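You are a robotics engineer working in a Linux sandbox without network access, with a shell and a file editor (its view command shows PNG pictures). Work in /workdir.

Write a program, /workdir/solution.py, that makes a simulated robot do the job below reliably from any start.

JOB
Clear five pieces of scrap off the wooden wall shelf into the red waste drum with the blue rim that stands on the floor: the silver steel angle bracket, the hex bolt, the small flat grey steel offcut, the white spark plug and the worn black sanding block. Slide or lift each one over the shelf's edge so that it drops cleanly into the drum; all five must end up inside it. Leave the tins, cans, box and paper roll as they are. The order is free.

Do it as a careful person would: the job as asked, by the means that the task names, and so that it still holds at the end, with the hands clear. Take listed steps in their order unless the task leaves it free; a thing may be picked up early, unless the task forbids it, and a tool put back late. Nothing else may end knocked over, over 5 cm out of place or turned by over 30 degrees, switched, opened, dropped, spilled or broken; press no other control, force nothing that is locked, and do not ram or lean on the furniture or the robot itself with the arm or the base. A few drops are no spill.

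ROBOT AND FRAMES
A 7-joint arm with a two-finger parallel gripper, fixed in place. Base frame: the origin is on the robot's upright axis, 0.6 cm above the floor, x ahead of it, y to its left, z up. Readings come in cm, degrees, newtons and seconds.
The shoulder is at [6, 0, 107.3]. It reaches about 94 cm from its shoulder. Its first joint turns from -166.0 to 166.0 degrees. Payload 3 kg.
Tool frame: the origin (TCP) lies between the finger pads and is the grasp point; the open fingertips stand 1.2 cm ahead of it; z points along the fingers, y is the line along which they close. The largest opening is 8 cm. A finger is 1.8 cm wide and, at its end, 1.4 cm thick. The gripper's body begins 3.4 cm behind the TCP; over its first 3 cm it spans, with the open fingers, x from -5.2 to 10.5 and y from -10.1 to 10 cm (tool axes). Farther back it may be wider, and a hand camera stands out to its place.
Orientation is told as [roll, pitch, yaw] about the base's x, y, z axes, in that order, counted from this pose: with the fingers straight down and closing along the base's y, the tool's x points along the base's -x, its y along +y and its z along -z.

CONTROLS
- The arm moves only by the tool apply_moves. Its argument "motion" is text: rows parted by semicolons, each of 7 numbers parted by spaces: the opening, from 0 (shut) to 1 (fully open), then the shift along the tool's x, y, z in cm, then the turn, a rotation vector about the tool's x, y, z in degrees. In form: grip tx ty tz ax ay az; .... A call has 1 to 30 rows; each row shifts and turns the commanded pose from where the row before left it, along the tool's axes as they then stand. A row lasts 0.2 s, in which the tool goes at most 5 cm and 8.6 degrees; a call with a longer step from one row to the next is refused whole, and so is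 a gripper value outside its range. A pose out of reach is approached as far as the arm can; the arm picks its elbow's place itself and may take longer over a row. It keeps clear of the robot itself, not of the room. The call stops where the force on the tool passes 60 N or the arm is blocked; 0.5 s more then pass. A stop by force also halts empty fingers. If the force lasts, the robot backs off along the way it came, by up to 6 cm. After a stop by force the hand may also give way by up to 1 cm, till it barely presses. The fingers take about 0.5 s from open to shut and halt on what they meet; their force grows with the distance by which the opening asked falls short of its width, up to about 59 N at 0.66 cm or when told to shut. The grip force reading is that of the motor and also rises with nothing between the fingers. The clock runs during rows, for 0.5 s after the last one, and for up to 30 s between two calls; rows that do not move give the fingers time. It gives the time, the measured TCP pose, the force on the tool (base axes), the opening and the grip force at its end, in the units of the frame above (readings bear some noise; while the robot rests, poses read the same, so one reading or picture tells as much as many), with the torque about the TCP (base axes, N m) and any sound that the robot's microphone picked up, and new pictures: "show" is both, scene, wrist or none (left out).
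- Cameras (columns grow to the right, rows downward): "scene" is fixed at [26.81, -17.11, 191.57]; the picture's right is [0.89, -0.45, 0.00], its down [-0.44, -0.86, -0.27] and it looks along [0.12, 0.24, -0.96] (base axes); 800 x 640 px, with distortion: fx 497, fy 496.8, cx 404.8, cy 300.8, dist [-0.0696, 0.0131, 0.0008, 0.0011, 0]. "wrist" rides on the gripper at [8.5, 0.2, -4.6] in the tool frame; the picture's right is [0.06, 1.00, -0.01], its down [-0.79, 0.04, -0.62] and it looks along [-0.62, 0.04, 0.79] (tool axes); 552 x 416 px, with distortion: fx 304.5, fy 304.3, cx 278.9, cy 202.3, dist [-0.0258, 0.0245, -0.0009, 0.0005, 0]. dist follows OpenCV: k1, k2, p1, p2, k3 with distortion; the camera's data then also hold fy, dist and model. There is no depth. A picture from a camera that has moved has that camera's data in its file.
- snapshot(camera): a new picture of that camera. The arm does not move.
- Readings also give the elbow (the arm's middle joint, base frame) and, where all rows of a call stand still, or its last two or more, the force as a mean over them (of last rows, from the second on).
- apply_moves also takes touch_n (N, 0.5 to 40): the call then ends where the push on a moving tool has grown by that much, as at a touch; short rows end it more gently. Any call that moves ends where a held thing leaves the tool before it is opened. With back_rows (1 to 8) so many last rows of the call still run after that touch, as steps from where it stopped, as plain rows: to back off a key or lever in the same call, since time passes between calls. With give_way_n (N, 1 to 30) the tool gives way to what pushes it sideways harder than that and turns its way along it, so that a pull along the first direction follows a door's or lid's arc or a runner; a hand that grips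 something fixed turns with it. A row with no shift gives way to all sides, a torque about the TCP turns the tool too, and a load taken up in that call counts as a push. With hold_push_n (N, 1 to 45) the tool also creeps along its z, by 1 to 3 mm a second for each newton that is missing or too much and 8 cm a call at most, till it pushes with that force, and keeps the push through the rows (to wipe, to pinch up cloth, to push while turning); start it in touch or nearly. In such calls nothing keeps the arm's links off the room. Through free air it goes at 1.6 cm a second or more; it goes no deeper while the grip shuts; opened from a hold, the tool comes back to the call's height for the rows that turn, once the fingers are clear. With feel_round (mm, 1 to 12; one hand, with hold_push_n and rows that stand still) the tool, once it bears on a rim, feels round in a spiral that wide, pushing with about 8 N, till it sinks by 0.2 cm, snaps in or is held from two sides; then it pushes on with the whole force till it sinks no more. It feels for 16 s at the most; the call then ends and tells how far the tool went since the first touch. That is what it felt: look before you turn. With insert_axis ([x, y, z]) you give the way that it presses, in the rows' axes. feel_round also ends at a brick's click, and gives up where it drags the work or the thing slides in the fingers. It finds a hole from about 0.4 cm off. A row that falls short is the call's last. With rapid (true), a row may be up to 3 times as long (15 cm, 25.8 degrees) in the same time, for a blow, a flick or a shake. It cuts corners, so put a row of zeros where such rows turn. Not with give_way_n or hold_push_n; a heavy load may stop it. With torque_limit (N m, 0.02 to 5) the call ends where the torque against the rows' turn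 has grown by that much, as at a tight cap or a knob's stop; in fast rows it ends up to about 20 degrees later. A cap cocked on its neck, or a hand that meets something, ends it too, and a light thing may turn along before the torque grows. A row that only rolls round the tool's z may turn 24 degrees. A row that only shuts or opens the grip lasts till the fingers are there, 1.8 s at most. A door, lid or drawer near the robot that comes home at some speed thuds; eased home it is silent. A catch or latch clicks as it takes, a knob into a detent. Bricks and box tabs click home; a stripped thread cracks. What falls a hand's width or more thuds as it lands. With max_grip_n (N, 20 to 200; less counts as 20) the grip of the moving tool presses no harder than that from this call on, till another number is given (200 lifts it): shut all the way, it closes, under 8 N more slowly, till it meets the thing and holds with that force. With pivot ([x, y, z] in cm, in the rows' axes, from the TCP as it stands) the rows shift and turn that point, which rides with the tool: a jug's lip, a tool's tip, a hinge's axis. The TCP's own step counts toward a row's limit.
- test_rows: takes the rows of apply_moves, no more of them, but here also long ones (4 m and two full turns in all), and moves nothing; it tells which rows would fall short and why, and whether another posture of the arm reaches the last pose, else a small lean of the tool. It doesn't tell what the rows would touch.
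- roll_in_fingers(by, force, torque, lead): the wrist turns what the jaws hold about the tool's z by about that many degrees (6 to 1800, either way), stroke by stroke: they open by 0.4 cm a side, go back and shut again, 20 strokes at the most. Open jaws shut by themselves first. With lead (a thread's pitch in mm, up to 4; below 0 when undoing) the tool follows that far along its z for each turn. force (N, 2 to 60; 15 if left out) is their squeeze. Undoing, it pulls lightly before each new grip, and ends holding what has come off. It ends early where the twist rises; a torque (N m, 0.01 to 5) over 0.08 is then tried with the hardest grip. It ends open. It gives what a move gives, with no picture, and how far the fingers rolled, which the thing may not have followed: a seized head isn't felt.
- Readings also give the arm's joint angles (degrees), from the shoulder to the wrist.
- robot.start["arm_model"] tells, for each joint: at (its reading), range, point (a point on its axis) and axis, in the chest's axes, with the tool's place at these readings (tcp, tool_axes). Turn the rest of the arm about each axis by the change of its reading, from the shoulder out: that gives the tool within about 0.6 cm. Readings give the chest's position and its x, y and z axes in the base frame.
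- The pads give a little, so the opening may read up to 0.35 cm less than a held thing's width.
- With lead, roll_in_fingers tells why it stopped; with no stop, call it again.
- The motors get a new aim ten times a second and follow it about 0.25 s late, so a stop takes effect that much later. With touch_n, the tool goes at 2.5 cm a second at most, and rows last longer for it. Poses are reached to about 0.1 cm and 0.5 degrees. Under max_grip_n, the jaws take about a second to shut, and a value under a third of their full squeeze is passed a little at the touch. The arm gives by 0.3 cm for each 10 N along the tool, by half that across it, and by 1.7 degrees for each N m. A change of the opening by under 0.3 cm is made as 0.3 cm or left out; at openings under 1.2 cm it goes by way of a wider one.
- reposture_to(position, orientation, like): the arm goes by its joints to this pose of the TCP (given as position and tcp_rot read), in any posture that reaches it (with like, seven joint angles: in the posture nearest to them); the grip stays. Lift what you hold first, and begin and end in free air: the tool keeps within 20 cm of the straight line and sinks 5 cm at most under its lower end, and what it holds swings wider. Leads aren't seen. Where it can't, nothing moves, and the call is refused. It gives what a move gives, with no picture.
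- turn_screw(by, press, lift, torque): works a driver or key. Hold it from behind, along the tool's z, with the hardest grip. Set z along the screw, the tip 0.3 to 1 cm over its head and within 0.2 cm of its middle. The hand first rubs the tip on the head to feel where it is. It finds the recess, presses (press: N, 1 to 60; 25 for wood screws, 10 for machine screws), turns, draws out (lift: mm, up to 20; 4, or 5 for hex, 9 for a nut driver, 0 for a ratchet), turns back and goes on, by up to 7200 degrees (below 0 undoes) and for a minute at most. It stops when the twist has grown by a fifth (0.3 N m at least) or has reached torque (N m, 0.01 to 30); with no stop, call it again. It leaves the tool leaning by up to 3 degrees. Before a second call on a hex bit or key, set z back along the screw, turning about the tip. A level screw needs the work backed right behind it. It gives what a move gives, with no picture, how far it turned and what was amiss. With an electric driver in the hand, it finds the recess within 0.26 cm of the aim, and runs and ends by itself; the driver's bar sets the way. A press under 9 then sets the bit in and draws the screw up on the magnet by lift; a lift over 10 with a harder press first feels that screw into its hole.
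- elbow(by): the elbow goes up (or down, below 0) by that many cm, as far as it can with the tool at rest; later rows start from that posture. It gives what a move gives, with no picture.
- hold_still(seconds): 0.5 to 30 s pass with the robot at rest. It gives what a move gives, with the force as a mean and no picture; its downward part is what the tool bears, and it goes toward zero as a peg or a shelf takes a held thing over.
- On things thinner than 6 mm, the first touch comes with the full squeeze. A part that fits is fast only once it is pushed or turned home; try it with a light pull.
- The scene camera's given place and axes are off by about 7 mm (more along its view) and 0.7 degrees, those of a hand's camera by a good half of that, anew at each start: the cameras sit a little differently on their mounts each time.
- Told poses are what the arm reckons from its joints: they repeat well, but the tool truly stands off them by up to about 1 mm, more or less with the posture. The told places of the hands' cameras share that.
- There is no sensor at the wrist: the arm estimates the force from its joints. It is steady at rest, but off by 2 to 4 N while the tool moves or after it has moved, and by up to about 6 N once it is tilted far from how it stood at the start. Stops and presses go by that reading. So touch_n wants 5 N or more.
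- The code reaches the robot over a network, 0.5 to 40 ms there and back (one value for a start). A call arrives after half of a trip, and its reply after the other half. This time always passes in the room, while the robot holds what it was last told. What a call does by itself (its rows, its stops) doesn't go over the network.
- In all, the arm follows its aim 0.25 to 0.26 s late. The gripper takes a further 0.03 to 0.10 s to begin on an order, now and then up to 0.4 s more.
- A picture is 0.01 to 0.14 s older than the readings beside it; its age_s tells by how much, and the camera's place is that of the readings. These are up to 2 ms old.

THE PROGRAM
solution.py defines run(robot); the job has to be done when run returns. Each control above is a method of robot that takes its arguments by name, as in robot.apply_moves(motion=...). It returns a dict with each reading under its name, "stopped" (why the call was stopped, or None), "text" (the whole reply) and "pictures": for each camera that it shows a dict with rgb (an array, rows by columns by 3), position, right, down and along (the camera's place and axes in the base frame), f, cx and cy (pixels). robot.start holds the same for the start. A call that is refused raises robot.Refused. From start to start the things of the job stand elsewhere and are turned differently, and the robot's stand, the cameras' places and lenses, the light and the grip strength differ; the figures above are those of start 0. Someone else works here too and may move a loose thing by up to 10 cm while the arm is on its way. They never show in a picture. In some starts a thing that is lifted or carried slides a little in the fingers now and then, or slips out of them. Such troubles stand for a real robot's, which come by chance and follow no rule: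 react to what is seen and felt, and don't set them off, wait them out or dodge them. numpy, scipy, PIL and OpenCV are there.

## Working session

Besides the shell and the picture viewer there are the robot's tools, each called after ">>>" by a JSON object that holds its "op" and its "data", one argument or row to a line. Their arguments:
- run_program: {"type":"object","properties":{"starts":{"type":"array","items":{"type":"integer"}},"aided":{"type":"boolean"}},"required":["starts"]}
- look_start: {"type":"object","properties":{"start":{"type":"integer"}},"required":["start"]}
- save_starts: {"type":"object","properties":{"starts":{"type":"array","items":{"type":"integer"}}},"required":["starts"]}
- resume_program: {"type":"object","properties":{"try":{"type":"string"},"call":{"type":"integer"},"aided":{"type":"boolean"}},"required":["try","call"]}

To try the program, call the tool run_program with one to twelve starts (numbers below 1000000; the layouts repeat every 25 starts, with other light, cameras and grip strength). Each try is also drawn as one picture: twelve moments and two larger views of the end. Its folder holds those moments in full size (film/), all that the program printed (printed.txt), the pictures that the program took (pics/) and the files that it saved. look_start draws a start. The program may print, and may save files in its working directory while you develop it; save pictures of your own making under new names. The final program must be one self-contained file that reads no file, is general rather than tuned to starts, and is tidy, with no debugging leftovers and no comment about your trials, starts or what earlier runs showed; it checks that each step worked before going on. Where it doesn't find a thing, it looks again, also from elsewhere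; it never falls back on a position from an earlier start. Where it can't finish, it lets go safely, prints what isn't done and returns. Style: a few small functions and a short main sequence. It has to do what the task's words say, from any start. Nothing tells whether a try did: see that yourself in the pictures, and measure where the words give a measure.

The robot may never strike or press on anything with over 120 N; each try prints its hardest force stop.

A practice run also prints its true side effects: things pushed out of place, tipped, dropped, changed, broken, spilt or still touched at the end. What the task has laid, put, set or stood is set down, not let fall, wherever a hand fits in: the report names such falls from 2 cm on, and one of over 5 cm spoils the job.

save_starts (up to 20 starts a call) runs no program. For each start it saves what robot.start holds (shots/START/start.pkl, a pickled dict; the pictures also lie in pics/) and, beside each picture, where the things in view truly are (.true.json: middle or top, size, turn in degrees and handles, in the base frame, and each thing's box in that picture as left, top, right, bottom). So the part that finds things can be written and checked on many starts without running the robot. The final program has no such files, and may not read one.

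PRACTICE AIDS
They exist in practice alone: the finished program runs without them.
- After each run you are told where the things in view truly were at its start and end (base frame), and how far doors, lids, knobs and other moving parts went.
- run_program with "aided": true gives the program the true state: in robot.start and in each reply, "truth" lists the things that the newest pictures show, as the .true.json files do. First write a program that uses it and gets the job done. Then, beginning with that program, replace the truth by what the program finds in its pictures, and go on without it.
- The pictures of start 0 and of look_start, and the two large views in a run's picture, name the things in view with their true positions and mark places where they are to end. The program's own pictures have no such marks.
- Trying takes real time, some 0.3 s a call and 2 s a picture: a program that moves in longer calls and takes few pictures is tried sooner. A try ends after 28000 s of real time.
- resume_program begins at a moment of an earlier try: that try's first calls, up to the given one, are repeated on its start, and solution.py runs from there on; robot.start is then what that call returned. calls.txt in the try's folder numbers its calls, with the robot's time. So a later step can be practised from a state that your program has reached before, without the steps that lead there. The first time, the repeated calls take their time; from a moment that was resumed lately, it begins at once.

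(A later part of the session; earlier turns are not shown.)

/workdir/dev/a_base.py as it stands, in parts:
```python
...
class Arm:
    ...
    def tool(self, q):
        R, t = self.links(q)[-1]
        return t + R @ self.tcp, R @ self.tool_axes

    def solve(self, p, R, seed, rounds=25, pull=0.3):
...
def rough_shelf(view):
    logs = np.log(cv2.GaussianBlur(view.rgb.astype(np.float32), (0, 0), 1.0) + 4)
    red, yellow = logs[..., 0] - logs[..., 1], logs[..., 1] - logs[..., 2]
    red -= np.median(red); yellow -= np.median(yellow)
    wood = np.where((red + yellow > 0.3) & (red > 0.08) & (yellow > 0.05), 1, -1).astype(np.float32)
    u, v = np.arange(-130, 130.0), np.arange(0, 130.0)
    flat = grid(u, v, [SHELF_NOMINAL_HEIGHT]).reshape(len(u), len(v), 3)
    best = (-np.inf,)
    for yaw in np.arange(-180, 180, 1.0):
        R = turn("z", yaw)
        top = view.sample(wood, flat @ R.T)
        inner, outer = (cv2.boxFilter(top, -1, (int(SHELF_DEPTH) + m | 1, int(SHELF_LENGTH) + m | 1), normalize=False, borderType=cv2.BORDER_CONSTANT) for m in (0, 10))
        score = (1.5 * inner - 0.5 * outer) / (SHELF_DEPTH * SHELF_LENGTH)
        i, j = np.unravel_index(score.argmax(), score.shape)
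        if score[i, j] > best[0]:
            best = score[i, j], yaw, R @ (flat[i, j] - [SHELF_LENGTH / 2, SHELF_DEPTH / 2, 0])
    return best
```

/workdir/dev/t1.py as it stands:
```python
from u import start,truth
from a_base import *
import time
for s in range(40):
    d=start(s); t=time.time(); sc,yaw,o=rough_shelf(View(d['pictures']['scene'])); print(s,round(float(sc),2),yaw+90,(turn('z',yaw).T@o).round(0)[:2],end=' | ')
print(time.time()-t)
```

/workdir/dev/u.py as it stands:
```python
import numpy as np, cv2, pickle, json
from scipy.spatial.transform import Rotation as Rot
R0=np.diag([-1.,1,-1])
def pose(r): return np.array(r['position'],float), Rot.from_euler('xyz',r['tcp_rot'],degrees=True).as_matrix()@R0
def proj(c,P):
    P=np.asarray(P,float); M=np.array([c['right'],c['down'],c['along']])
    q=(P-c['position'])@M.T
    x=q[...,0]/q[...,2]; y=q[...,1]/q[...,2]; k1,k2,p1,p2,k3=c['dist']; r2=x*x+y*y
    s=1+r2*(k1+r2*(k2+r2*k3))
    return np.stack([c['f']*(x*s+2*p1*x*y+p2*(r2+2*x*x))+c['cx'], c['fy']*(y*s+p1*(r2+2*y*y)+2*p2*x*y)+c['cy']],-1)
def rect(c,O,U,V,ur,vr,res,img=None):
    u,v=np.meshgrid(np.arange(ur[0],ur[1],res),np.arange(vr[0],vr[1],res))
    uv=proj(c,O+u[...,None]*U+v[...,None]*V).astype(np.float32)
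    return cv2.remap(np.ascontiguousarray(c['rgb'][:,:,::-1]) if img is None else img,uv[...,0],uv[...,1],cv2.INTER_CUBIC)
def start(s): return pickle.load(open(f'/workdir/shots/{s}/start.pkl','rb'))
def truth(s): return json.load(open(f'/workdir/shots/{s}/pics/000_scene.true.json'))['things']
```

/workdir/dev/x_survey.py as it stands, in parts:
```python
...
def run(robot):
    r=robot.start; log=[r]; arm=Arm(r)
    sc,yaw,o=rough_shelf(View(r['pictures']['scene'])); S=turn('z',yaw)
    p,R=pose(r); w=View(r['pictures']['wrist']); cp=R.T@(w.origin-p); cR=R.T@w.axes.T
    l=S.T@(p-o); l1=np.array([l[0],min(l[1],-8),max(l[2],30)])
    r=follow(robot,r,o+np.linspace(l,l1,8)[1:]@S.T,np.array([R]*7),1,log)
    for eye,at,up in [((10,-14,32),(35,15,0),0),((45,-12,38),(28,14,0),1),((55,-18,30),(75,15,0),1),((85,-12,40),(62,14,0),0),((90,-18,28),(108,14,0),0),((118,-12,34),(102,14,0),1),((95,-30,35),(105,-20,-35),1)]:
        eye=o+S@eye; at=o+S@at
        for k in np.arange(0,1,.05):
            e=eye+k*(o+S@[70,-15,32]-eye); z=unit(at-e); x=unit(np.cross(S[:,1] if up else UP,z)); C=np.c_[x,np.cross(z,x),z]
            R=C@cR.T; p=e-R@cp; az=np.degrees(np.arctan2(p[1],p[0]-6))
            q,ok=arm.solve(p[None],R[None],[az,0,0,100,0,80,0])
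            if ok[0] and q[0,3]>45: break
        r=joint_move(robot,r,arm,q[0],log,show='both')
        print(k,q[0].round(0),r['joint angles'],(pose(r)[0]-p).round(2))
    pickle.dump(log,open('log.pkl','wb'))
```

>>> {"op": "run_program", "data": {
  "starts": [3,6],
  "aided": true
}}

```text
start 3: the program ran to its end; ended at 21 s after 8 calls; force stops 0; side effects: none; picture: runs/004_start3/film.png
truly, at the start (base frame, cm): steel bracket middle [73.5, -40.7, 94.6], turned -7.0 degrees; waste drum middle [26.4, -43.5, 29.0], turned -60.0 degrees; hex bolt middle [61.8, -29.0, 92.9], turned -79.0 degrees; steel offcut middle [73.1, -33.6, 92.2], turned -41.0 degrees; spark plug middle [67.3, -8.4, 92.9], turned -86.0 degrees; sanding block middle [80.6, 31.5, 93.8], turned -169.0 degrees; zinc spray can middle [71.6, 20.7, 102.1], turned -28.0 degrees; seam sealer tin middle [63.8, 4.2, 99.1], turned -133.0 degrees; combination spanner middle [84.0, 18.8, 128.6], turned -176.0 degrees; combination spanner middle [83.8, 24.3, 129.0], turned -179.0 degrees; combination spanner middle [84.3, 13.3, 128.1], turned 3.0 degrees; combination spanner middle [83.5, 29.8, 129.5], turned 94.0 degrees; combination spanner middle [83.3, 35.3, 130.0], turned -88.0 degrees; cavity wax can middle [78.5, -1.5, 102.1], turned -126.0 degrees; combination spanner middle [83.0, 40.8, 130.5], turned 168.0 degrees; stone chip tin middle [65.0, 49.5, 95.6], turned -59.0 degrees
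truly, at the end (base frame, cm): steel bracket middle [73.5, -40.7, 94.6], turned -7.0 degrees; waste drum middle [26.4, -43.5, 29.0], turned -60.0 degrees; hex bolt middle [61.8, -29.0, 92.9], turned -79.0 degrees; steel offcut middle [73.1, -33.6, 92.2], turned -41.0 degrees; spark plug middle [67.3, -8.4, 92.9], turned -86.0 degrees; sanding block middle [80.6, 31.5, 93.8], turned -169.0 degrees
0.0 [ 60.  20.  -0.  70. -17.  91.  94.] [42.6, 21.8, 24.0, 69.4, -25.8, 93.1, 98.5] [0.01 0.01 0.02]
0.0 [ 25. -16.  -0. 113.  25.  76.  13.] [15.7, -16.1, 7.3, 112.9, 27.2, 76.6, 11.2] [ 0.06 -0.05 -0.07]
0.0 [ 34. -26.   1. 129. -32.  86.  30.] [9.5, -28.2, 21.0, 130.5, -24.0, 81.6, 22.9] [-0.07  0.03  0.02]
0.0 [-14. -23.  -1. 112.   7.  88. -62.] [9.9, -24.9, -18.8, 112.1, -0.5, 87.9, -55.4] [-0.   -0.13 -0.13]
0.0 [-33. -29.  -0. 137.   4.  53. -13.] [-11.8, -30.9, -18.4, 136.5, -8.9, 53.7, -2.6] [-0.07  0.02  0.02]
0.05 [-49.  32.  -0.  50.  17. 114. -50.] [-34.4, 34.2, -27.7, 49.0, 31.1, 117.4, -55.9] [ 0.03 -0.05 -0.05]
0.0 [-36. -27.   1. 128. -20.  95. -39.] [-14.9, -28.1, -16.4, 126.9, -25.9, 98.5, -32.2] [ 0.   -0.02 -0.02]

start 6: the program ran to its end; ended at 23 s after 8 calls; force stops 0; side effects: none; picture: runs/004_start6/film.png
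truly, at the start (base frame, cm): steel bracket middle [70.3, 20.7, 94.5], turned 41.0 degrees; waste drum middle [47.2, -1.0, 27.4], turned -180.0 degrees; hex bolt middle [55.7, 21.0, 92.8], turned -49.0 degrees; steel offcut middle [54.8, 14.8, 92.1], turned -32.0 degrees; spark plug middle [40.1, 32.6, 92.8], turned -45.0 degrees; sanding block middle [24.2, 71.0, 93.7], turned 55.0 degrees; seam sealer tin middle [42.2, 49.7, 99.0], turned -5.0 degrees; zinc spray can middle [30.2, 61.4, 102.0], turned -14.0 degrees; abrasive discs box middle [59.5, 38.0, 105.5], turned -59.0 degrees; cavity wax can middle [57.1, 50.8, 102.0], turned -26.0 degrees; combination spanner middle [43.5, 66.2, 128.0], turned 46.0 degrees; combination spanner middle [39.6, 70.0, 128.4], turned -133.0 degrees; combination spanner middle [35.6, 73.8, 128.9], turned -136.0 degrees; combination spanner middle [31.7, 77.7, 129.4], turned 137.0 degrees; primer can middle [71.8, 34.1, 102.0], turned -35.0 degrees; combination spanner middle [27.8, 81.5, 129.9], turned -44.0 degrees
truly, at the end (base frame, cm): steel bracket middle [70.3, 20.7, 94.5], turned 41.0 degrees; waste drum middle [47.2, -1.0, 27.4], turned -180.0 degrees; hex bolt middle [55.7, 21.0, 92.8], turned -49.0 degrees; steel offcut middle [54.8, 14.8, 92.1], turned -32.0 degrees; spark plug middle [40.1, 32.6, 92.8], turned -45.0 degrees; sanding block middle [24.2, 71.0, 93.7], turned 55.0 degrees
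0.05 [108.  33.  -0.  50. -18.  99.  93.] [94.2, 34.7, 24.8, 49.8, -32.3, 101.5, 98.2] [ 0.05 -0.04 -0.05]
0.0 [ 79. -14.  -0. 112.  21.  68.  25.] [56.9, -14.6, 18.8, 111.0, 26.6, 70.4, 20.2] [0.1  0.17 0.1 ]
0.0 [ 89. -20.   1. 125. -32.  91.  41.] [51.3, -25.1, 32.4, 125.6, -21.0, 85.0, 30.9] [-0.05 -0.07 -0.02]
0.0 [ 40. -32.  -1. 120.   8.  85. -52.] [55.4, -33.2, -11.6, 120.1, 1.2, 84.9, -45.9] [-0.02 -0.03  0.05]
0.0 [ 19. -42.   0. 147.  -1.  53.  -0.] [27.5, -42.7, -6.8, 146.9, -7.5, 53.4, 5.1] [-0.04  0.01 -0.03]
0.0 [ -5.  15.  -0.  76.  20. 106. -51.] [19.4, 16.4, -30.5, 75.8, 27.0, 108.1, -55.3] [-0.03  0.02  0.08]
0.0 [ 15. -40.   1. 137. -17.  99. -32.] [28.3, -40.9, -8.4, 136.4, -21.2, 101.8, -25.5] [ 0.   -0.01  0.05]
```

```bash
cd /workdir/dev; cat > t2.py <<'EOF'
from u import pose
import pickle
from a_base import *
for s in (3,6):
    L=pickle.load(open(f'../runs/004_start{s}/log.pkl','rb')); arm=Arm(L[0])
    for a,b in zip(L,L[1:]):
        q=np.array(a['joint angles'])[None]
        for p,R in zip(*b['path']): q,_=arm.solve(p[None],R[None],q,3,0)
        print((q[0]-b['joint angles']).round(1), (arm.tool(np.array([b['joint angles']]))[0][0]-b['position']).round(2))
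ims=[r['pictures']['wrist']['rgb'][:,:,::-1] for r in L[2:8]]
cv2.imwrite('../pics/s.png',np.vstack([np.hstack(ims[:3]),np.hstack(ims[3:])]))
EOF
python3 t2.py
```

```text
[ 0.3  0.  -0.3 -0.1 -0.1  0.1  0. ] [-0.01  0.04 -0.05]
[-0.5  0.   0.7  0.2 -0.  -0.1  0.2] [ 0.06 -0.06  0.02]
[-1.8 -0.1  1.6 -0.2  0.2  0.3 -0.1] [-0.03  0.02 -0.01]
[ 0.1  0.2 -0.2 -0.1  0.   0.   0.1] [0.01 0.04 0.03]
[ 0.3 -0.1  0.   0.1 -0.4 -0.1  0.2] [-0.   -0.    0.07]
[-1.2  0.3  1.   0.   0.9 -0.2 -0.6] [-0.   -0.05  0.03]
[ 1.2  0.2 -2.2  0.2  1.3  0.2 -0.7] [-0.04 -0.    0.03]
[ 2.9 -0.3 -2.1 -0.2 -0.8  0.8  0.9] [-0.01 -0.03  0.03]
[ 0.9  0.1 -0.9 -0.1 -0.4  0.1  0.2] [-0.03  0.02 -0.04]
[-0.8  0.7  2.3 -0.8 -1.5  0.6  0.1] [ 0.11 -0.01  0.02]
[-1.3 -0.5  1.2  0.4  0.5  0.   0.1] [ 0.05 -0.   -0.03]
[ 0.9  0.2 -0.7  0.1 -0.5 -0.3  0.3] [-0.01 -0.    0.05]
[-0.6  0.1  0.4  0.1  0.3 -0.1  0.1] [-0.05  0.01  0.04]
[ 0.2 -0.  -0.2 -0.1 -0.2  0.1  0. ] [ 0.03 -0.   -0.03]
[ 2.2  0.8 -3.  -0.4  1.   0.6 -0.4] [-0.02 -0.12 -0.02]
[ 0.  -0.  -0.1  0.1  0.  -0.1 -0.3] [-0.01 -0.   -0.01]
```

View /workdir/pics/s.png

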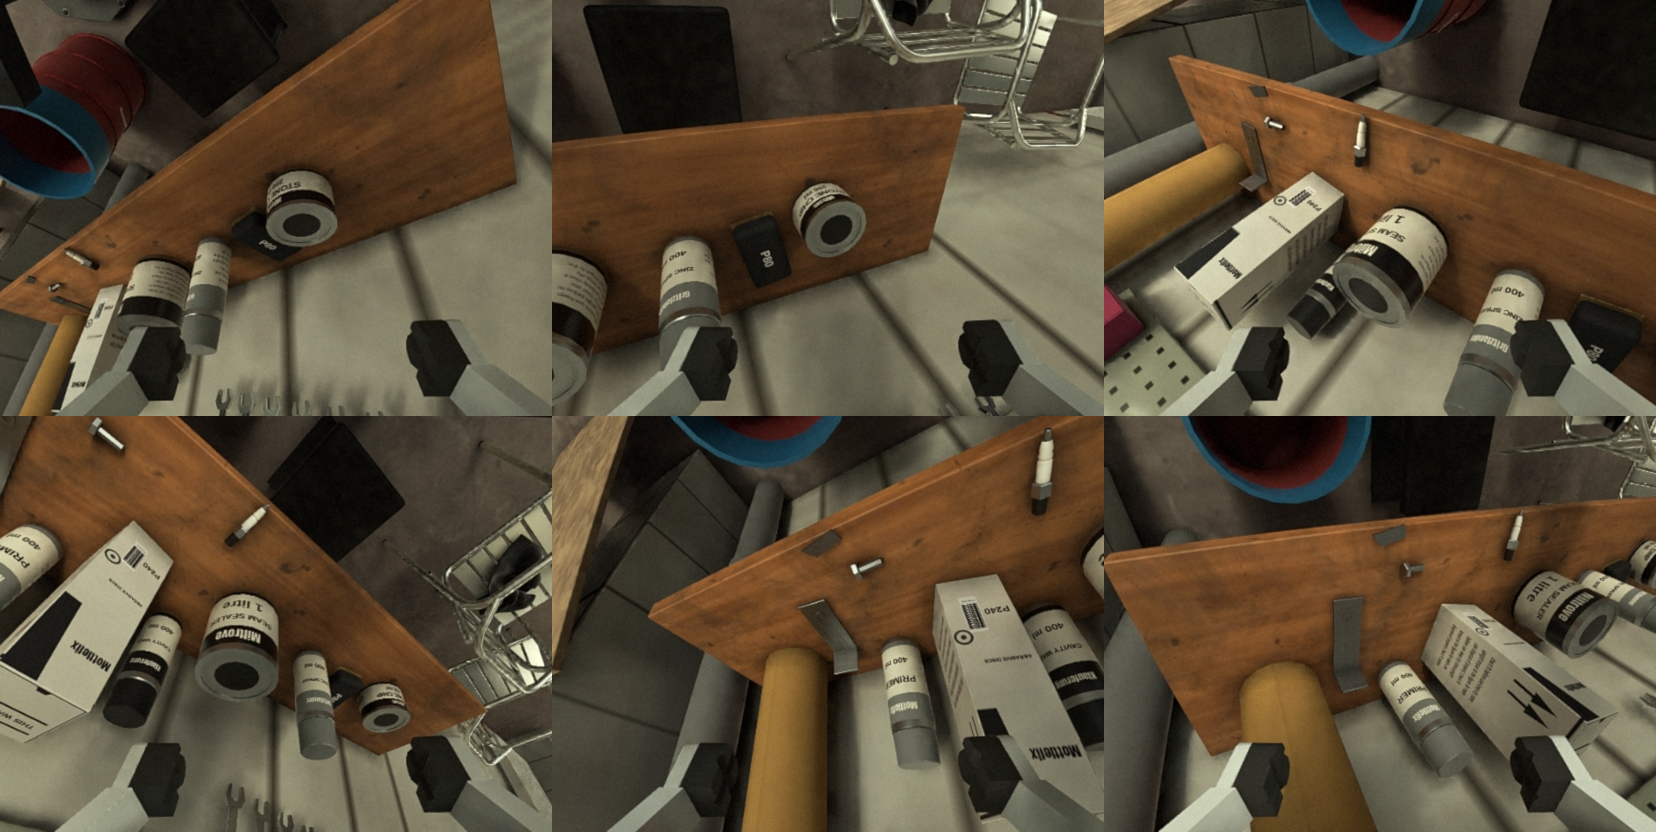

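```bash
cd /workdir/dev; sed -i 's|score = (1.5 \* inner - 0.5 \* outer) / (SHELF_DEPTH \* SHELF_LENGTH)|score = (1.7 * inner - 0.7 * outer) / (SHELF_DEPTH * SHELF_LENGTH) - (np.hypot(flat[..., 0], flat[..., 1]) > 92)|' a_base.py; python3 t1.py | tr '|' '\n' | awk '{printf "%s:%s,%s ", $1,$2,$3}'; sed -i 's/((10,-14,32),(35,15,0),0)/((16,-14,32),(36,15,0),0)/; /print(k,q\[0\]/d' x_survey.py; cat a_base.py x_survey.py > ../solution.py
```

```text
0:0.79,51.0 1:0.69,48.0 2:0.71,50.0 3:0.78,3.0 4:0.74,45.0 5:0.54,49.0 6:0.62,46.0 7:0.7,6.0 8:0.63,38.0 9:0.74,43.0 10:0.76,47.0 11:0.53,47.0 12:0.44,45.0 13:0.71,42.0 14:0.77,42.0 15:0.77,48.0 16:0.61,44.0 17:0.75,-6.0 18:0.76,40.0 19:0.73,38.0 20:0.77,40.0 21:0.7,40.0 22:0.78,48.0 23:0.54,49.0 24:0.61,45.0 25:0.72,52.0 26:0.64,48.0 27:0.77,49.0 28:0.71,3.0 29:0.73,44.0 30:0.72,48.0 31:0.51,45.0 32:0.77,7.0 33:0.57,-31.0 34:0.74,44.0 35:0.66,47.0 36:0.69,46.0 37:0.41,45.0 38:0.72,42.0 39:0.67,42.0 0.625493049621582:, 
```

>>> {"op": "run_program", "data": {
  "starts": [25,1,4,7,33,10,11,37,13,14,15,17],
  "aided": true
}}

```text
start 25: the program ran to its end; ended at 23 s after 8 calls; force stops 0; side effects: none; picture: runs/005_start25/film.png
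truly, at the start (base frame, cm): steel bracket middle [83.0, 1.1, 93.9], turned -20.0 degrees; waste drum middle [45.8, -32.0, 28.7], turned 24.0 degrees; hex bolt middle [68.5, 13.7, 92.3], turned -35.0 degrees; steel offcut middle [62.4, 16.9, 91.5], turned 36.0 degrees; spark plug middle [56.5, 31.3, 92.2], turned -37.0 degrees; sanding block middle [25.9, 50.4, 93.1], turned -89.0 degrees
truly, at the end (base frame, cm): steel bracket middle [83.0, 1.1, 93.9], turned -20.0 degrees; waste drum middle [45.8, -32.0, 28.7], turned 24.0 degrees; hex bolt middle [68.5, 13.7, 92.3], turned -35.0 degrees; steel offcut middle [62.4, 16.9, 91.5], turned 36.0 degrees; spark plug middle [56.5, 31.3, 92.2], turned -37.0 degrees; sanding block middle [25.9, 50.4, 93.1], turned -89.0 degrees

start 1: the program ran to its end; ended at 20 s after 8 calls; force stops 0; side effects: none; picture: runs/005_start1/film.png
truly, at the start (base frame, cm): steel bracket middle [78.9, 32.3, 94.6], turned 8.0 degrees; waste drum middle [46.4, 1.3, 30.6], turned -80.0 degrees; hex bolt middle [64.0, 31.3, 92.9], turned -41.0 degrees; steel offcut middle [67.9, 21.4, 92.2], turned 114.0 degrees; spark plug middle [46.1, 42.0, 92.9], turned -42.0 degrees; sanding block middle [28.8, 62.8, 93.8], turned 20.0 degrees; seam sealer tin middle [47.0, 54.0, 99.1], turned -53.0 degrees
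truly, at the end (base frame, cm): steel bracket middle [78.9, 32.3, 94.6], turned 8.0 degrees; waste drum middle [46.4, 1.3, 30.6], turned -80.0 degrees; hex bolt middle [64.0, 31.3, 92.9], turned -41.0 degrees; steel offcut middle [67.9, 21.4, 92.2], turned 114.0 degrees; spark plug middle [46.1, 42.0, 92.9], turned -42.0 degrees; sanding block middle [28.8, 62.8, 93.8], turned 20.0 degrees

start 4: the program ran to its end; ended at 26 s after 9 calls; force stops 0; side effects: none; picture: runs/005_start4/film.png
truly, at the start (base frame, cm): steel bracket middle [76.2, 22.2, 94.2], turned -125.0 degrees; waste drum middle [47.2, -2.3, 30.0], turned 27.0 degrees; hex bolt middle [57.7, 22.0, 92.5], turned -61.0 degrees; steel offcut middle [58.1, 29.4, 91.8], turned -6.0 degrees; spark plug middle [45.9, 39.4, 92.5], turned -45.0 degrees; sanding block middle [12.8, 64.3, 93.4], turned -115.0 degrees
truly, at the end (base frame, cm): steel bracket middle [76.2, 22.2, 94.2], turned -125.0 degrees; waste drum middle [47.2, -2.3, 30.0], turned 27.0 degrees; hex bolt middle [57.7, 22.0, 92.5], turned -61.0 degrees; steel offcut middle [58.1, 29.4, 91.8], turned -6.0 degrees; spark plug middle [45.9, 39.4, 92.5], turned -45.0 degrees; sanding block middle [12.8, 64.3, 93.4], turned -115.0 degrees

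start 7: the program ran to its end; ended at 24 s after 8 calls; force stops 0; side effects: none; picture: runs/005_start7/film.png
truly, at the start (base frame, cm): steel bracket middle [66.5, -48.8, 94.4], turned 50.0 degrees; waste drum middle [40.2, -49.8, 27.7], turned 13.0 degrees; hex bolt middle [59.6, -22.4, 92.7], turned -87.0 degrees; steel offcut middle [70.5, -32.6, 92.0], turned -48.0 degrees; spark plug middle [63.9, -1.1, 92.7], turned -82.0 degrees; sanding block middle [48.6, 44.5, 93.6], turned -75.0 degrees; seam sealer tin middle [58.6, 11.9, 98.9], turned -83.0 degrees; abrasive discs box middle [77.3, -12.1, 105.4], turned -87.0 degrees; primer can middle [75.3, -22.0, 101.9], turned -26.0 degrees; cavity wax can middle [79.7, -0.1, 101.9], turned -96.0 degrees
truly, at the end (base frame, cm): steel bracket middle [66.5, -48.8, 94.4], turned 50.0 degrees; waste drum middle [40.2, -49.8, 27.7], turned 13.0 degrees; hex bolt middle [59.6, -22.4, 92.7], turned -87.0 degrees; steel offcut middle [70.5, -32.6, 92.0], turned -48.0 degrees; spark plug middle [63.9, -1.1, 92.7], turned -82.0 degrees; sanding block middle [48.6, 44.5, 93.6], turned -75.0 degrees

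start 33: the program ran to its end; ended at 19 s after 8 calls; force stops 3, the hardest at 90 N; side effects: none; picture: runs/005_start33/film.png
truly, at the start (base frame, cm): steel bracket middle [85.9, -4.1, 95.4], turned -55.0 degrees; waste drum middle [70.6, -14.5, 29.0], turned -41.0 degrees; hex bolt middle [65.9, 12.3, 93.8], turned -39.0 degrees; steel offcut middle [59.0, 11.6, 93.1], turned -75.0 degrees; spark plug middle [57.0, 30.2, 93.7], turned -51.0 degrees; sanding block middle [28.4, 56.4, 94.6], turned -27.0 degrees; seam sealer tin middle [45.4, 43.3, 99.9], turned -20.0 degrees
truly, at the end (base frame, cm): steel bracket middle [85.9, -4.1, 95.4], turned -55.0 degrees; waste drum middle [70.6, -14.5, 29.0], turned -41.0 degrees; hex bolt middle [65.9, 12.3, 93.8], turned -39.0 degrees; steel offcut middle [59.0, 11.6, 93.1], turned -75.0 degrees; spark plug middle [57.0, 30.2, 93.7], turned -51.0 degrees; sanding block middle [28.4, 56.4, 94.6], turned -27.0 degrees; seam sealer tin middle [45.4, 43.3, 99.9], turned -20.0 degrees; cavity wax can middle [62.6, 40.1, 102.9], turned -41.0 degrees; abrasive discs box middle [72.3, 28.7, 106.4], turned -49.0 degrees; primer can middle [76.9, 19.3, 102.9], turned -68.0 degrees; zinc spray can middle [52.7, 56.8, 102.9], turned -14.0 degrees
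STOP stopped in row 15: the force on the tool passed its limit at 88 N (the readings are from after the stop); the commanded pose is now the measured one
STOP stopped in row 3: the force on the tool passed its limit at 90 N (the readings are from after the stop); the commanded pose is now the measured one
STOP stopped in row 6: the force on the tool passed its limit at 64 N (the readings are from after the stop); the commanded pose is now the measured one

start 10: the program ran to its end; ended at 24 s after 8 calls; force stops 0; side effects: none; picture: runs/005_start10/film.png
truly, at the start (base frame, cm): steel bracket middle [84.7, 28.5, 94.4], turned -136.0 degrees; waste drum middle [69.0, 4.9, 28.4], turned -1.0 degrees; hex bolt middle [64.3, 24.8, 92.8], turned -24.0 degrees; steel offcut middle [68.1, 17.2, 92.1], turned -76.0 degrees; spark plug middle [52.3, 43.7, 92.7], turned -42.0 degrees; sanding block middle [23.2, 64.7, 93.6], turned -150.0 degrees; abrasive discs box middle [64.7, 44.3, 105.4], turned 3.0 degrees
truly, at the end (base frame, cm): steel bracket middle [84.7, 28.5, 94.4], turned -136.0 degrees; waste drum middle [69.0, 4.9, 28.4], turned -1.0 degrees; hex bolt middle [64.3, 24.8, 92.8], turned -24.0 degrees; steel offcut middle [68.1, 17.2, 92.1], turned -76.0 degrees; spark plug middle [52.3, 43.7, 92.7], turned -42.0 degrees; sanding block middle [23.2, 64.7, 93.6], turned -150.0 degrees

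start 11: the program ran to its end; ended at 22 s after 8 calls; force stops 0; side effects: none; picture: runs/005_start11/film.png
truly, at the start (base frame, cm): steel bracket middle [76.6, 0.6, 93.9], turned -30.0 degrees; waste drum middle [39.2, -29.2, 26.3], turned 151.0 degrees; hex bolt middle [57.2, 22.1, 92.3], turned -62.0 degrees; steel offcut middle [59.0, 15.1, 91.5], turned -83.0 degrees; spark plug middle [40.5, 32.9, 92.2], turned -43.0 degrees; sanding block middle [20.3, 62.0, 93.1], turned 30.0 degrees; seam sealer tin middle [41.0, 46.4, 98.4], turned -2.0 degrees; abrasive discs box middle [57.3, 37.8, 104.9], turned -43.0 degrees; combination spanner middle [43.1, 66.5, 127.4], turned 47.0 degrees; cavity wax can middle [55.0, 53.0, 101.4], turned -28.0 degrees; zinc spray can middle [37.5, 65.6, 101.4], turned 7.0 degrees; combination spanner middle [39.1, 70.3, 127.9], turned -131.0 degrees; combination spanner middle [35.1, 74.1, 128.4], turned -135.0 degrees; primer can middle [68.9, 31.0, 101.4], turned -59.0 degrees; combination spanner middle [31.1, 77.8, 128.8], turned 138.0 degrees
truly, at the end (base frame, cm): steel bracket middle [76.6, 0.6, 93.9], turned -30.0 degrees; waste drum middle [39.2, -29.2, 26.3], turned 151.0 degrees; steel offcut middle [59.0, 15.1, 91.5], turned -83.0 degrees; spark plug middle [40.5, 32.9, 92.2], turned -43.0 degrees; sanding block middle [20.3, 62.0, 93.1], turned 30.0 degrees

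start 37: the program ran to its end; ended at 22 s after 8 calls; force stops 0; side effects: none; picture: runs/005_start37/film.png
truly, at the start (base frame, cm): steel bracket middle [77.7, 0.8, 93.9], turned -169.0 degrees; waste drum middle [40.5, -18.0, 30.8], turned -33.0 degrees; hex bolt middle [58.0, 17.9, 92.3], turned -38.0 degrees; steel offcut middle [34.9, 34.5, 91.6], turned 168.0 degrees; spark plug middle [41.5, 29.3, 92.2], turned -46.0 degrees; sanding block middle [21.9, 53.0, 93.1], turned -58.0 degrees; zinc spray can middle [31.6, 57.5, 101.4], turned 18.0 degrees; seam sealer tin middle [40.5, 43.2, 98.4], turned -73.0 degrees; combination spanner middle [41.2, 66.7, 127.9], turned -133.0 degrees; combination spanner middle [45.1, 62.8, 127.4], turned 46.0 degrees; combination spanner middle [37.3, 70.5, 128.4], turned -136.0 degrees; cavity wax can middle [53.5, 43.4, 101.4], turned 3.0 degrees; combination spanner middle [33.4, 74.4, 128.9], turned 137.0 degrees; stone chip tin middle [17.9, 75.7, 94.9], turned -74.0 degrees; combination spanner middle [29.5, 78.2, 129.4], turned -45.0 degrees
truly, at the end (base frame, cm): steel bracket middle [77.7, 0.8, 93.9], turned -169.0 degrees; waste drum middle [40.5, -18.0, 30.8], turned -33.0 degrees; hex bolt middle [58.0, 17.9, 92.3], turned -38.0 degrees

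start 13: the program ran to its end; ended at 21 s after 8 calls; force stops 0; side effects: none; picture: runs/005_start13/film.png
truly, at the start (base frame, cm): steel bracket middle [90.9, 0.7, 95.2], turned 84.0 degrees; waste drum middle [40.9, -18.8, 31.1], turned -68.0 degrees; hex bolt middle [71.1, 15.8, 93.6], turned -38.0 degrees; steel offcut middle [89.5, 19.4, 92.9], turned -110.0 degrees; spark plug middle [55.3, 30.1, 93.5], turned -48.0 degrees; sanding block middle [34.2, 60.7, 94.4], turned -147.0 degrees; seam sealer tin middle [57.3, 44.5, 99.7], turned -63.0 degrees; abrasive discs box middle [71.1, 33.4, 106.2], turned -107.0 degrees; zinc spray can middle [51.9, 60.6, 102.7], turned -71.0 degrees; combination spanner middle [61.0, 63.4, 128.7], turned 42.0 degrees; cavity wax can middle [74.9, 46.0, 102.7], turned -13.0 degrees; combination spanner middle [57.3, 67.5, 129.2], turned -137.0 degrees
truly, at the end (base frame, cm): steel bracket middle [90.9, 0.7, 95.2], turned 84.0 degrees; waste drum middle [40.9, -18.8, 31.1], turned -68.0 degrees; hex bolt middle [71.1, 15.8, 93.6], turned -38.0 degrees; steel offcut middle [89.5, 19.4, 92.9], turned -110.0 degrees; spark plug middle [55.3, 30.1, 93.5], turned -48.0 degrees; sanding block middle [34.2, 60.7, 94.4], turned -147.0 degrees

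start 14: the program ran to its end; ended at 23 s after 8 calls; force stops 0; side effects: none; picture: runs/005_start14/film.png
truly, at the start (base frame, cm): steel bracket middle [82.5, 0.6, 94.3], turned 78.0 degrees; waste drum middle [50.8, -19.7, 28.6], turned -54.0 degrees; hex bolt middle [65.0, 23.6, 92.7], turned -62.0 degrees; steel offcut middle [79.8, 24.7, 92.0], turned -58.0 degrees; spark plug middle [48.6, 35.2, 92.6], turned -49.0 degrees; sanding block middle [31.1, 66.0, 93.5], turned 74.0 degrees; primer can middle [75.6, 30.7, 101.8], turned -61.0 degrees; abrasive discs box middle [71.1, 41.8, 105.3], turned -38.0 degrees; cavity wax can middle [60.3, 45.8, 101.8], turned -18.0 degrees; seam sealer tin middle [48.5, 47.1, 98.8], turned -8.0 degrees; masking paper roll middle [93.2, 12.8, 127.8], turned -6.0 degrees
truly, at the end (base frame, cm): steel bracket middle [82.5, 0.6, 94.3], turned 78.0 degrees; waste drum middle [50.8, -19.7, 28.6], turned -54.0 degrees; hex bolt middle [65.0, 23.6, 92.7], turned -62.0 degrees; steel offcut middle [79.8, 24.7, 92.0], turned -58.0 degrees; spark plug middle [48.6, 35.2, 92.6], turned -49.0 degrees; sanding block middle [31.1, 66.0, 93.5], turned 74.0 degrees

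start 15: the program ran to its end; ended at 22 s after 8 calls; force stops 0; side effects: none; picture: runs/005_start15/film.png
truly, at the start (base frame, cm): steel bracket middle [94.0, 6.0, 94.9], turned -174.0 degrees; waste drum middle [42.4, -24.0, 27.3], turned -145.0 degrees; hex bolt middle [77.4, 3.0, 93.3], turned -35.0 degrees; steel offcut middle [73.6, 12.8, 92.6], turned 104.0 degrees; spark plug middle [58.7, 14.9, 93.2], turned -43.0 degrees; sanding block middle [37.6, 43.6, 94.1], turned -140.0 degrees
truly, at the end (base frame, cm): steel bracket middle [94.0, 6.0, 94.9], turned -174.0 degrees; waste drum middle [42.4, -24.0, 27.3], turned -145.0 degrees; hex bolt middle [77.4, 3.0, 93.3], turned -35.0 degrees; steel offcut middle [73.6, 12.8, 92.6], turned 104.0 degrees; spark plug middle [58.7, 14.9, 93.2], turned -43.0 degrees; sanding block middle [37.6, 43.6, 94.1], turned -140.0 degrees

start 17: the program ran to its end; ended at 21 s after 8 calls; force stops 0; side effects: none; picture: runs/005_start17/film.png
truly, at the start (base frame, cm): steel bracket middle [56.7, -61.9, 94.9], turned 108.0 degrees; waste drum middle [32.5, -45.1, 28.2], turned 107.0 degrees; hex bolt middle [56.6, -38.4, 93.3], turned -80.0 degrees; steel offcut middle [49.7, -50.2, 92.6], turned -103.0 degrees; spark plug middle [63.5, -18.2, 93.2], turned -96.0 degrees; sanding block middle [76.9, 17.4, 94.1], turned 98.0 degrees; seam sealer tin middle [64.4, -8.9, 99.4], turned -91.0 degrees; zinc spray can middle [71.7, 3.0, 102.4], turned -62.0 degrees
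truly, at the end (base frame, cm): steel bracket middle [56.7, -61.9, 94.9], turned 108.0 degrees; waste drum middle [32.5, -45.1, 28.2], turned 107.0 degrees; hex bolt middle [56.6, -38.4, 93.3], turned -80.0 degrees; steel offcut middle [49.7, -50.2, 92.6], turned -103.0 degrees; spark plug middle [63.5, -18.2, 93.2], turned -96.0 degrees; sanding block middle [76.9, 17.4, 94.1], turned 98.0 degrees
```

```bash
cd /workdir/dev; python3 -c "
from u import *
o=[]
for s in (33,37):
    rgb=start(s)['pictures']['scene']['rgb']
    logs = np.log(cv2.GaussianBlur(rgb.astype(np.float32), (0, 0), 1.0) + 4)
    red, yellow = logs[..., 0] - logs[..., 1], logs[..., 1] - logs[..., 2]
    red -= np.median(red); yellow -= np.median(yellow)
    m=(red + yellow > 0.3) & (red > 0.08) & (yellow > 0.05)
    o.append(np.hstack([rgb[:,:,::-1],np.dstack([m*255]*3).astype(np.uint8)]))
cv2.imwrite('../pics/s.png',cv2.resize(np.vstack(o),None,fx=.6,fy=.6,interpolation=cv2.INTER_AREA))"
```

```text
(no output)
```

View /workdir/pics/s.png

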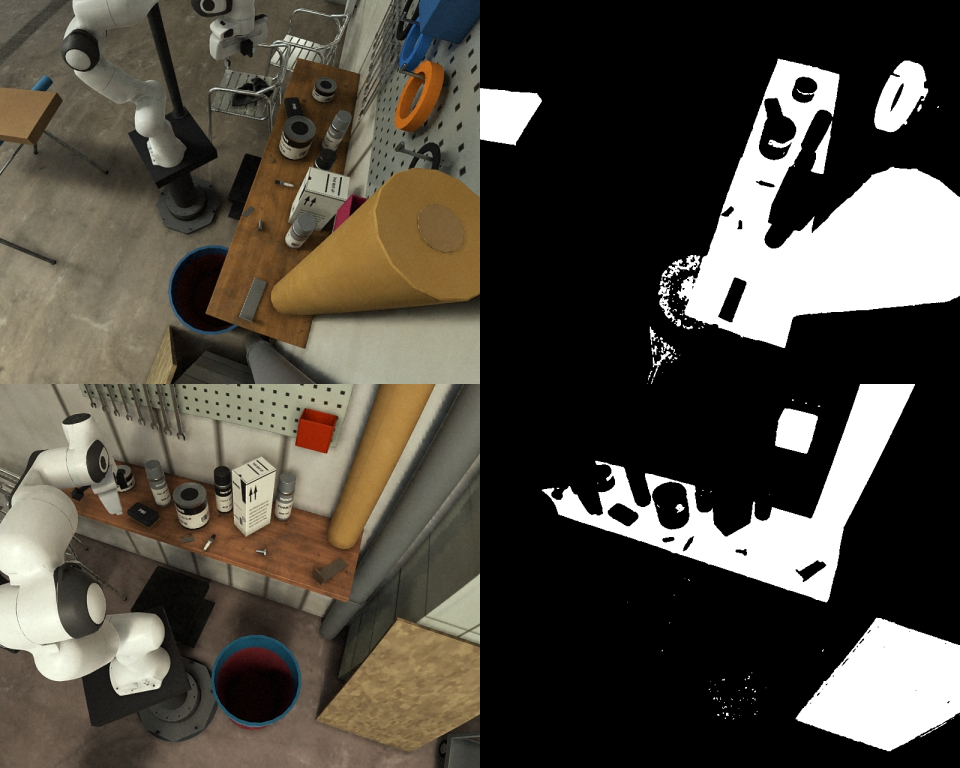

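>>> {"op": "save_starts", "data": {
  "starts": [40,41,42,43,44,45,46,47,48,49,50,51,52,53,54,55,56,57,58,59]
}}

```text
shots/40: start.pkl, pics/000_scene.true.json, pics/000_wrist.true.json
shots/41: start.pkl, pics/000_scene.true.json, pics/000_wrist.true.json
shots/42: start.pkl, pics/000_scene.true.json, pics/000_wrist.true.json
shots/43: start.pkl, pics/000_scene.true.json, pics/000_wrist.true.json
shots/44: start.pkl, pics/000_scene.true.json, pics/000_wrist.true.json
shots/45: start.pkl, pics/000_scene.true.json, pics/000_wrist.true.json
shots/46: start.pkl, pics/000_scene.true.json, pics/000_wrist.true.json
shots/47: start.pkl, pics/000_scene.true.json, pics/000_wrist.true.json
shots/48: start.pkl, pics/000_scene.true.json, pics/000_wrist.true.json
shots/49: start.pkl, pics/000_scene.true.json, pics/000_wrist.true.json
shots/50: start.pkl, pics/000_scene.true.json, pics/000_wrist.true.json
shots/51: start.pkl, pics/000_scene.true.json, pics/000_wrist.true.json
shots/52: start.pkl, pics/000_scene.true.json, pics/000_wrist.true.json
shots/53: start.pkl, pics/000_scene.true.json, pics/000_wrist.true.json
shots/54: start.pkl, pics/000_scene.true.json, pics/000_wrist.true.json
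shots/55: start.pkl, pics/000_scene.true.json, pics/000_wrist.true.json
shots/56: start.pkl, pics/000_scene.true.json, pics/000_wrist.true.json
shots/57: start.pkl, pics/000_scene.true.json, pics/000_wrist.true.json
shots/58: start.pkl, pics/000_scene.true.json, pics/000_wrist.true.json
shots/59: start.pkl, pics/000_scene.true.json, pics/000_wrist.true.json
```

>>> {"op": "save_starts", "data": {
  "starts": [60,61,62,63,64,65,66,67,68,69,70,71,72,73,74,75,76,77,78,79]
}}

```text
shots/60: start.pkl, pics/000_scene.true.json, pics/000_wrist.true.json
shots/61: start.pkl, pics/000_scene.true.json, pics/000_wrist.true.json
shots/62: start.pkl, pics/000_scene.true.json, pics/000_wrist.true.json
shots/63: start.pkl, pics/000_scene.true.json, pics/000_wrist.true.json
shots/64: start.pkl, pics/000_scene.true.json, pics/000_wrist.true.json
shots/65: start.pkl, pics/000_scene.true.json, pics/000_wrist.true.json
shots/66: start.pkl, pics/000_scene.true.json, pics/000_wrist.true.json
shots/67: start.pkl, pics/000_scene.true.json, pics/000_wrist.true.json
shots/68: start.pkl, pics/000_scene.true.json, pics/000_wrist.true.json
shots/69: start.pkl, pics/000_scene.true.json, pics/000_wrist.true.json
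shots/70: start.pkl, pics/000_scene.true.json, pics/000_wrist.true.json
shots/71: start.pkl, pics/000_scene.true.json, pics/000_wrist.true.json
shots/72: start.pkl, pics/000_scene.true.json, pics/000_wrist.true.json
shots/73: start.pkl, pics/000_scene.true.json, pics/000_wrist.true.json
shots/74: start.pkl, pics/000_scene.true.json, pics/000_wrist.true.json
shots/75: start.pkl, pics/000_scene.true.json, pics/000_wrist.true.json
shots/76: start.pkl, pics/000_scene.true.json, pics/000_wrist.true.json
shots/77: start.pkl, pics/000_scene.true.json, pics/000_wrist.true.json
shots/78: start.pkl, pics/000_scene.true.json, pics/000_wrist.true.json
shots/79: start.pkl, pics/000_scene.true.json, pics/000_wrist.true.json
```

>>> {"op": "save_starts", "data": {
  "starts": [80,81,82,83,84,85,86,87,88,89,90,91,92,93,94,95,96,97,98,99]
}}

```text
shots/80: start.pkl, pics/000_scene.true.json, pics/000_wrist.true.json
shots/81: start.pkl, pics/000_scene.true.json, pics/000_wrist.true.json
shots/82: start.pkl, pics/000_scene.true.json, pics/000_wrist.true.json
shots/83: start.pkl, pics/000_scene.true.json, pics/000_wrist.true.json
shots/84: start.pkl, pics/000_scene.true.json, pics/000_wrist.true.json
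shots/85: start.pkl, pics/000_scene.true.json, pics/000_wrist.true.json
shots/86: start.pkl, pics/000_scene.true.json, pics/000_wrist.true.json
shots/87: start.pkl, pics/000_scene.true.json, pics/000_wrist.true.json
shots/88: start.pkl, pics/000_scene.true.json, pics/000_wrist.true.json
shots/89: start.pkl, pics/000_scene.true.json, pics/000_wrist.true.json
shots/90: start.pkl, pics/000_scene.true.json, pics/000_wrist.true.json
shots/91: start.pkl, pics/000_scene.true.json, pics/000_wrist.true.json
shots/92: start.pkl, pics/000_scene.true.json, pics/000_wrist.true.json
shots/93: start.pkl, pics/000_scene.true.json, pics/000_wrist.true.json
shots/94: start.pkl, pics/000_scene.true.json, pics/000_wrist.true.json
shots/95: start.pkl, pics/000_scene.true.json, pics/000_wrist.true.json
shots/96: start.pkl, pics/000_scene.true.json, pics/000_wrist.true.json
shots/97: start.pkl, pics/000_scene.true.json, pics/000_wrist.true.json
shots/98: start.pkl, pics/000_scene.true.json, pics/000_wrist.true.json
shots/99: start.pkl, pics/000_scene.true.json, pics/000_wrist.true.json
```

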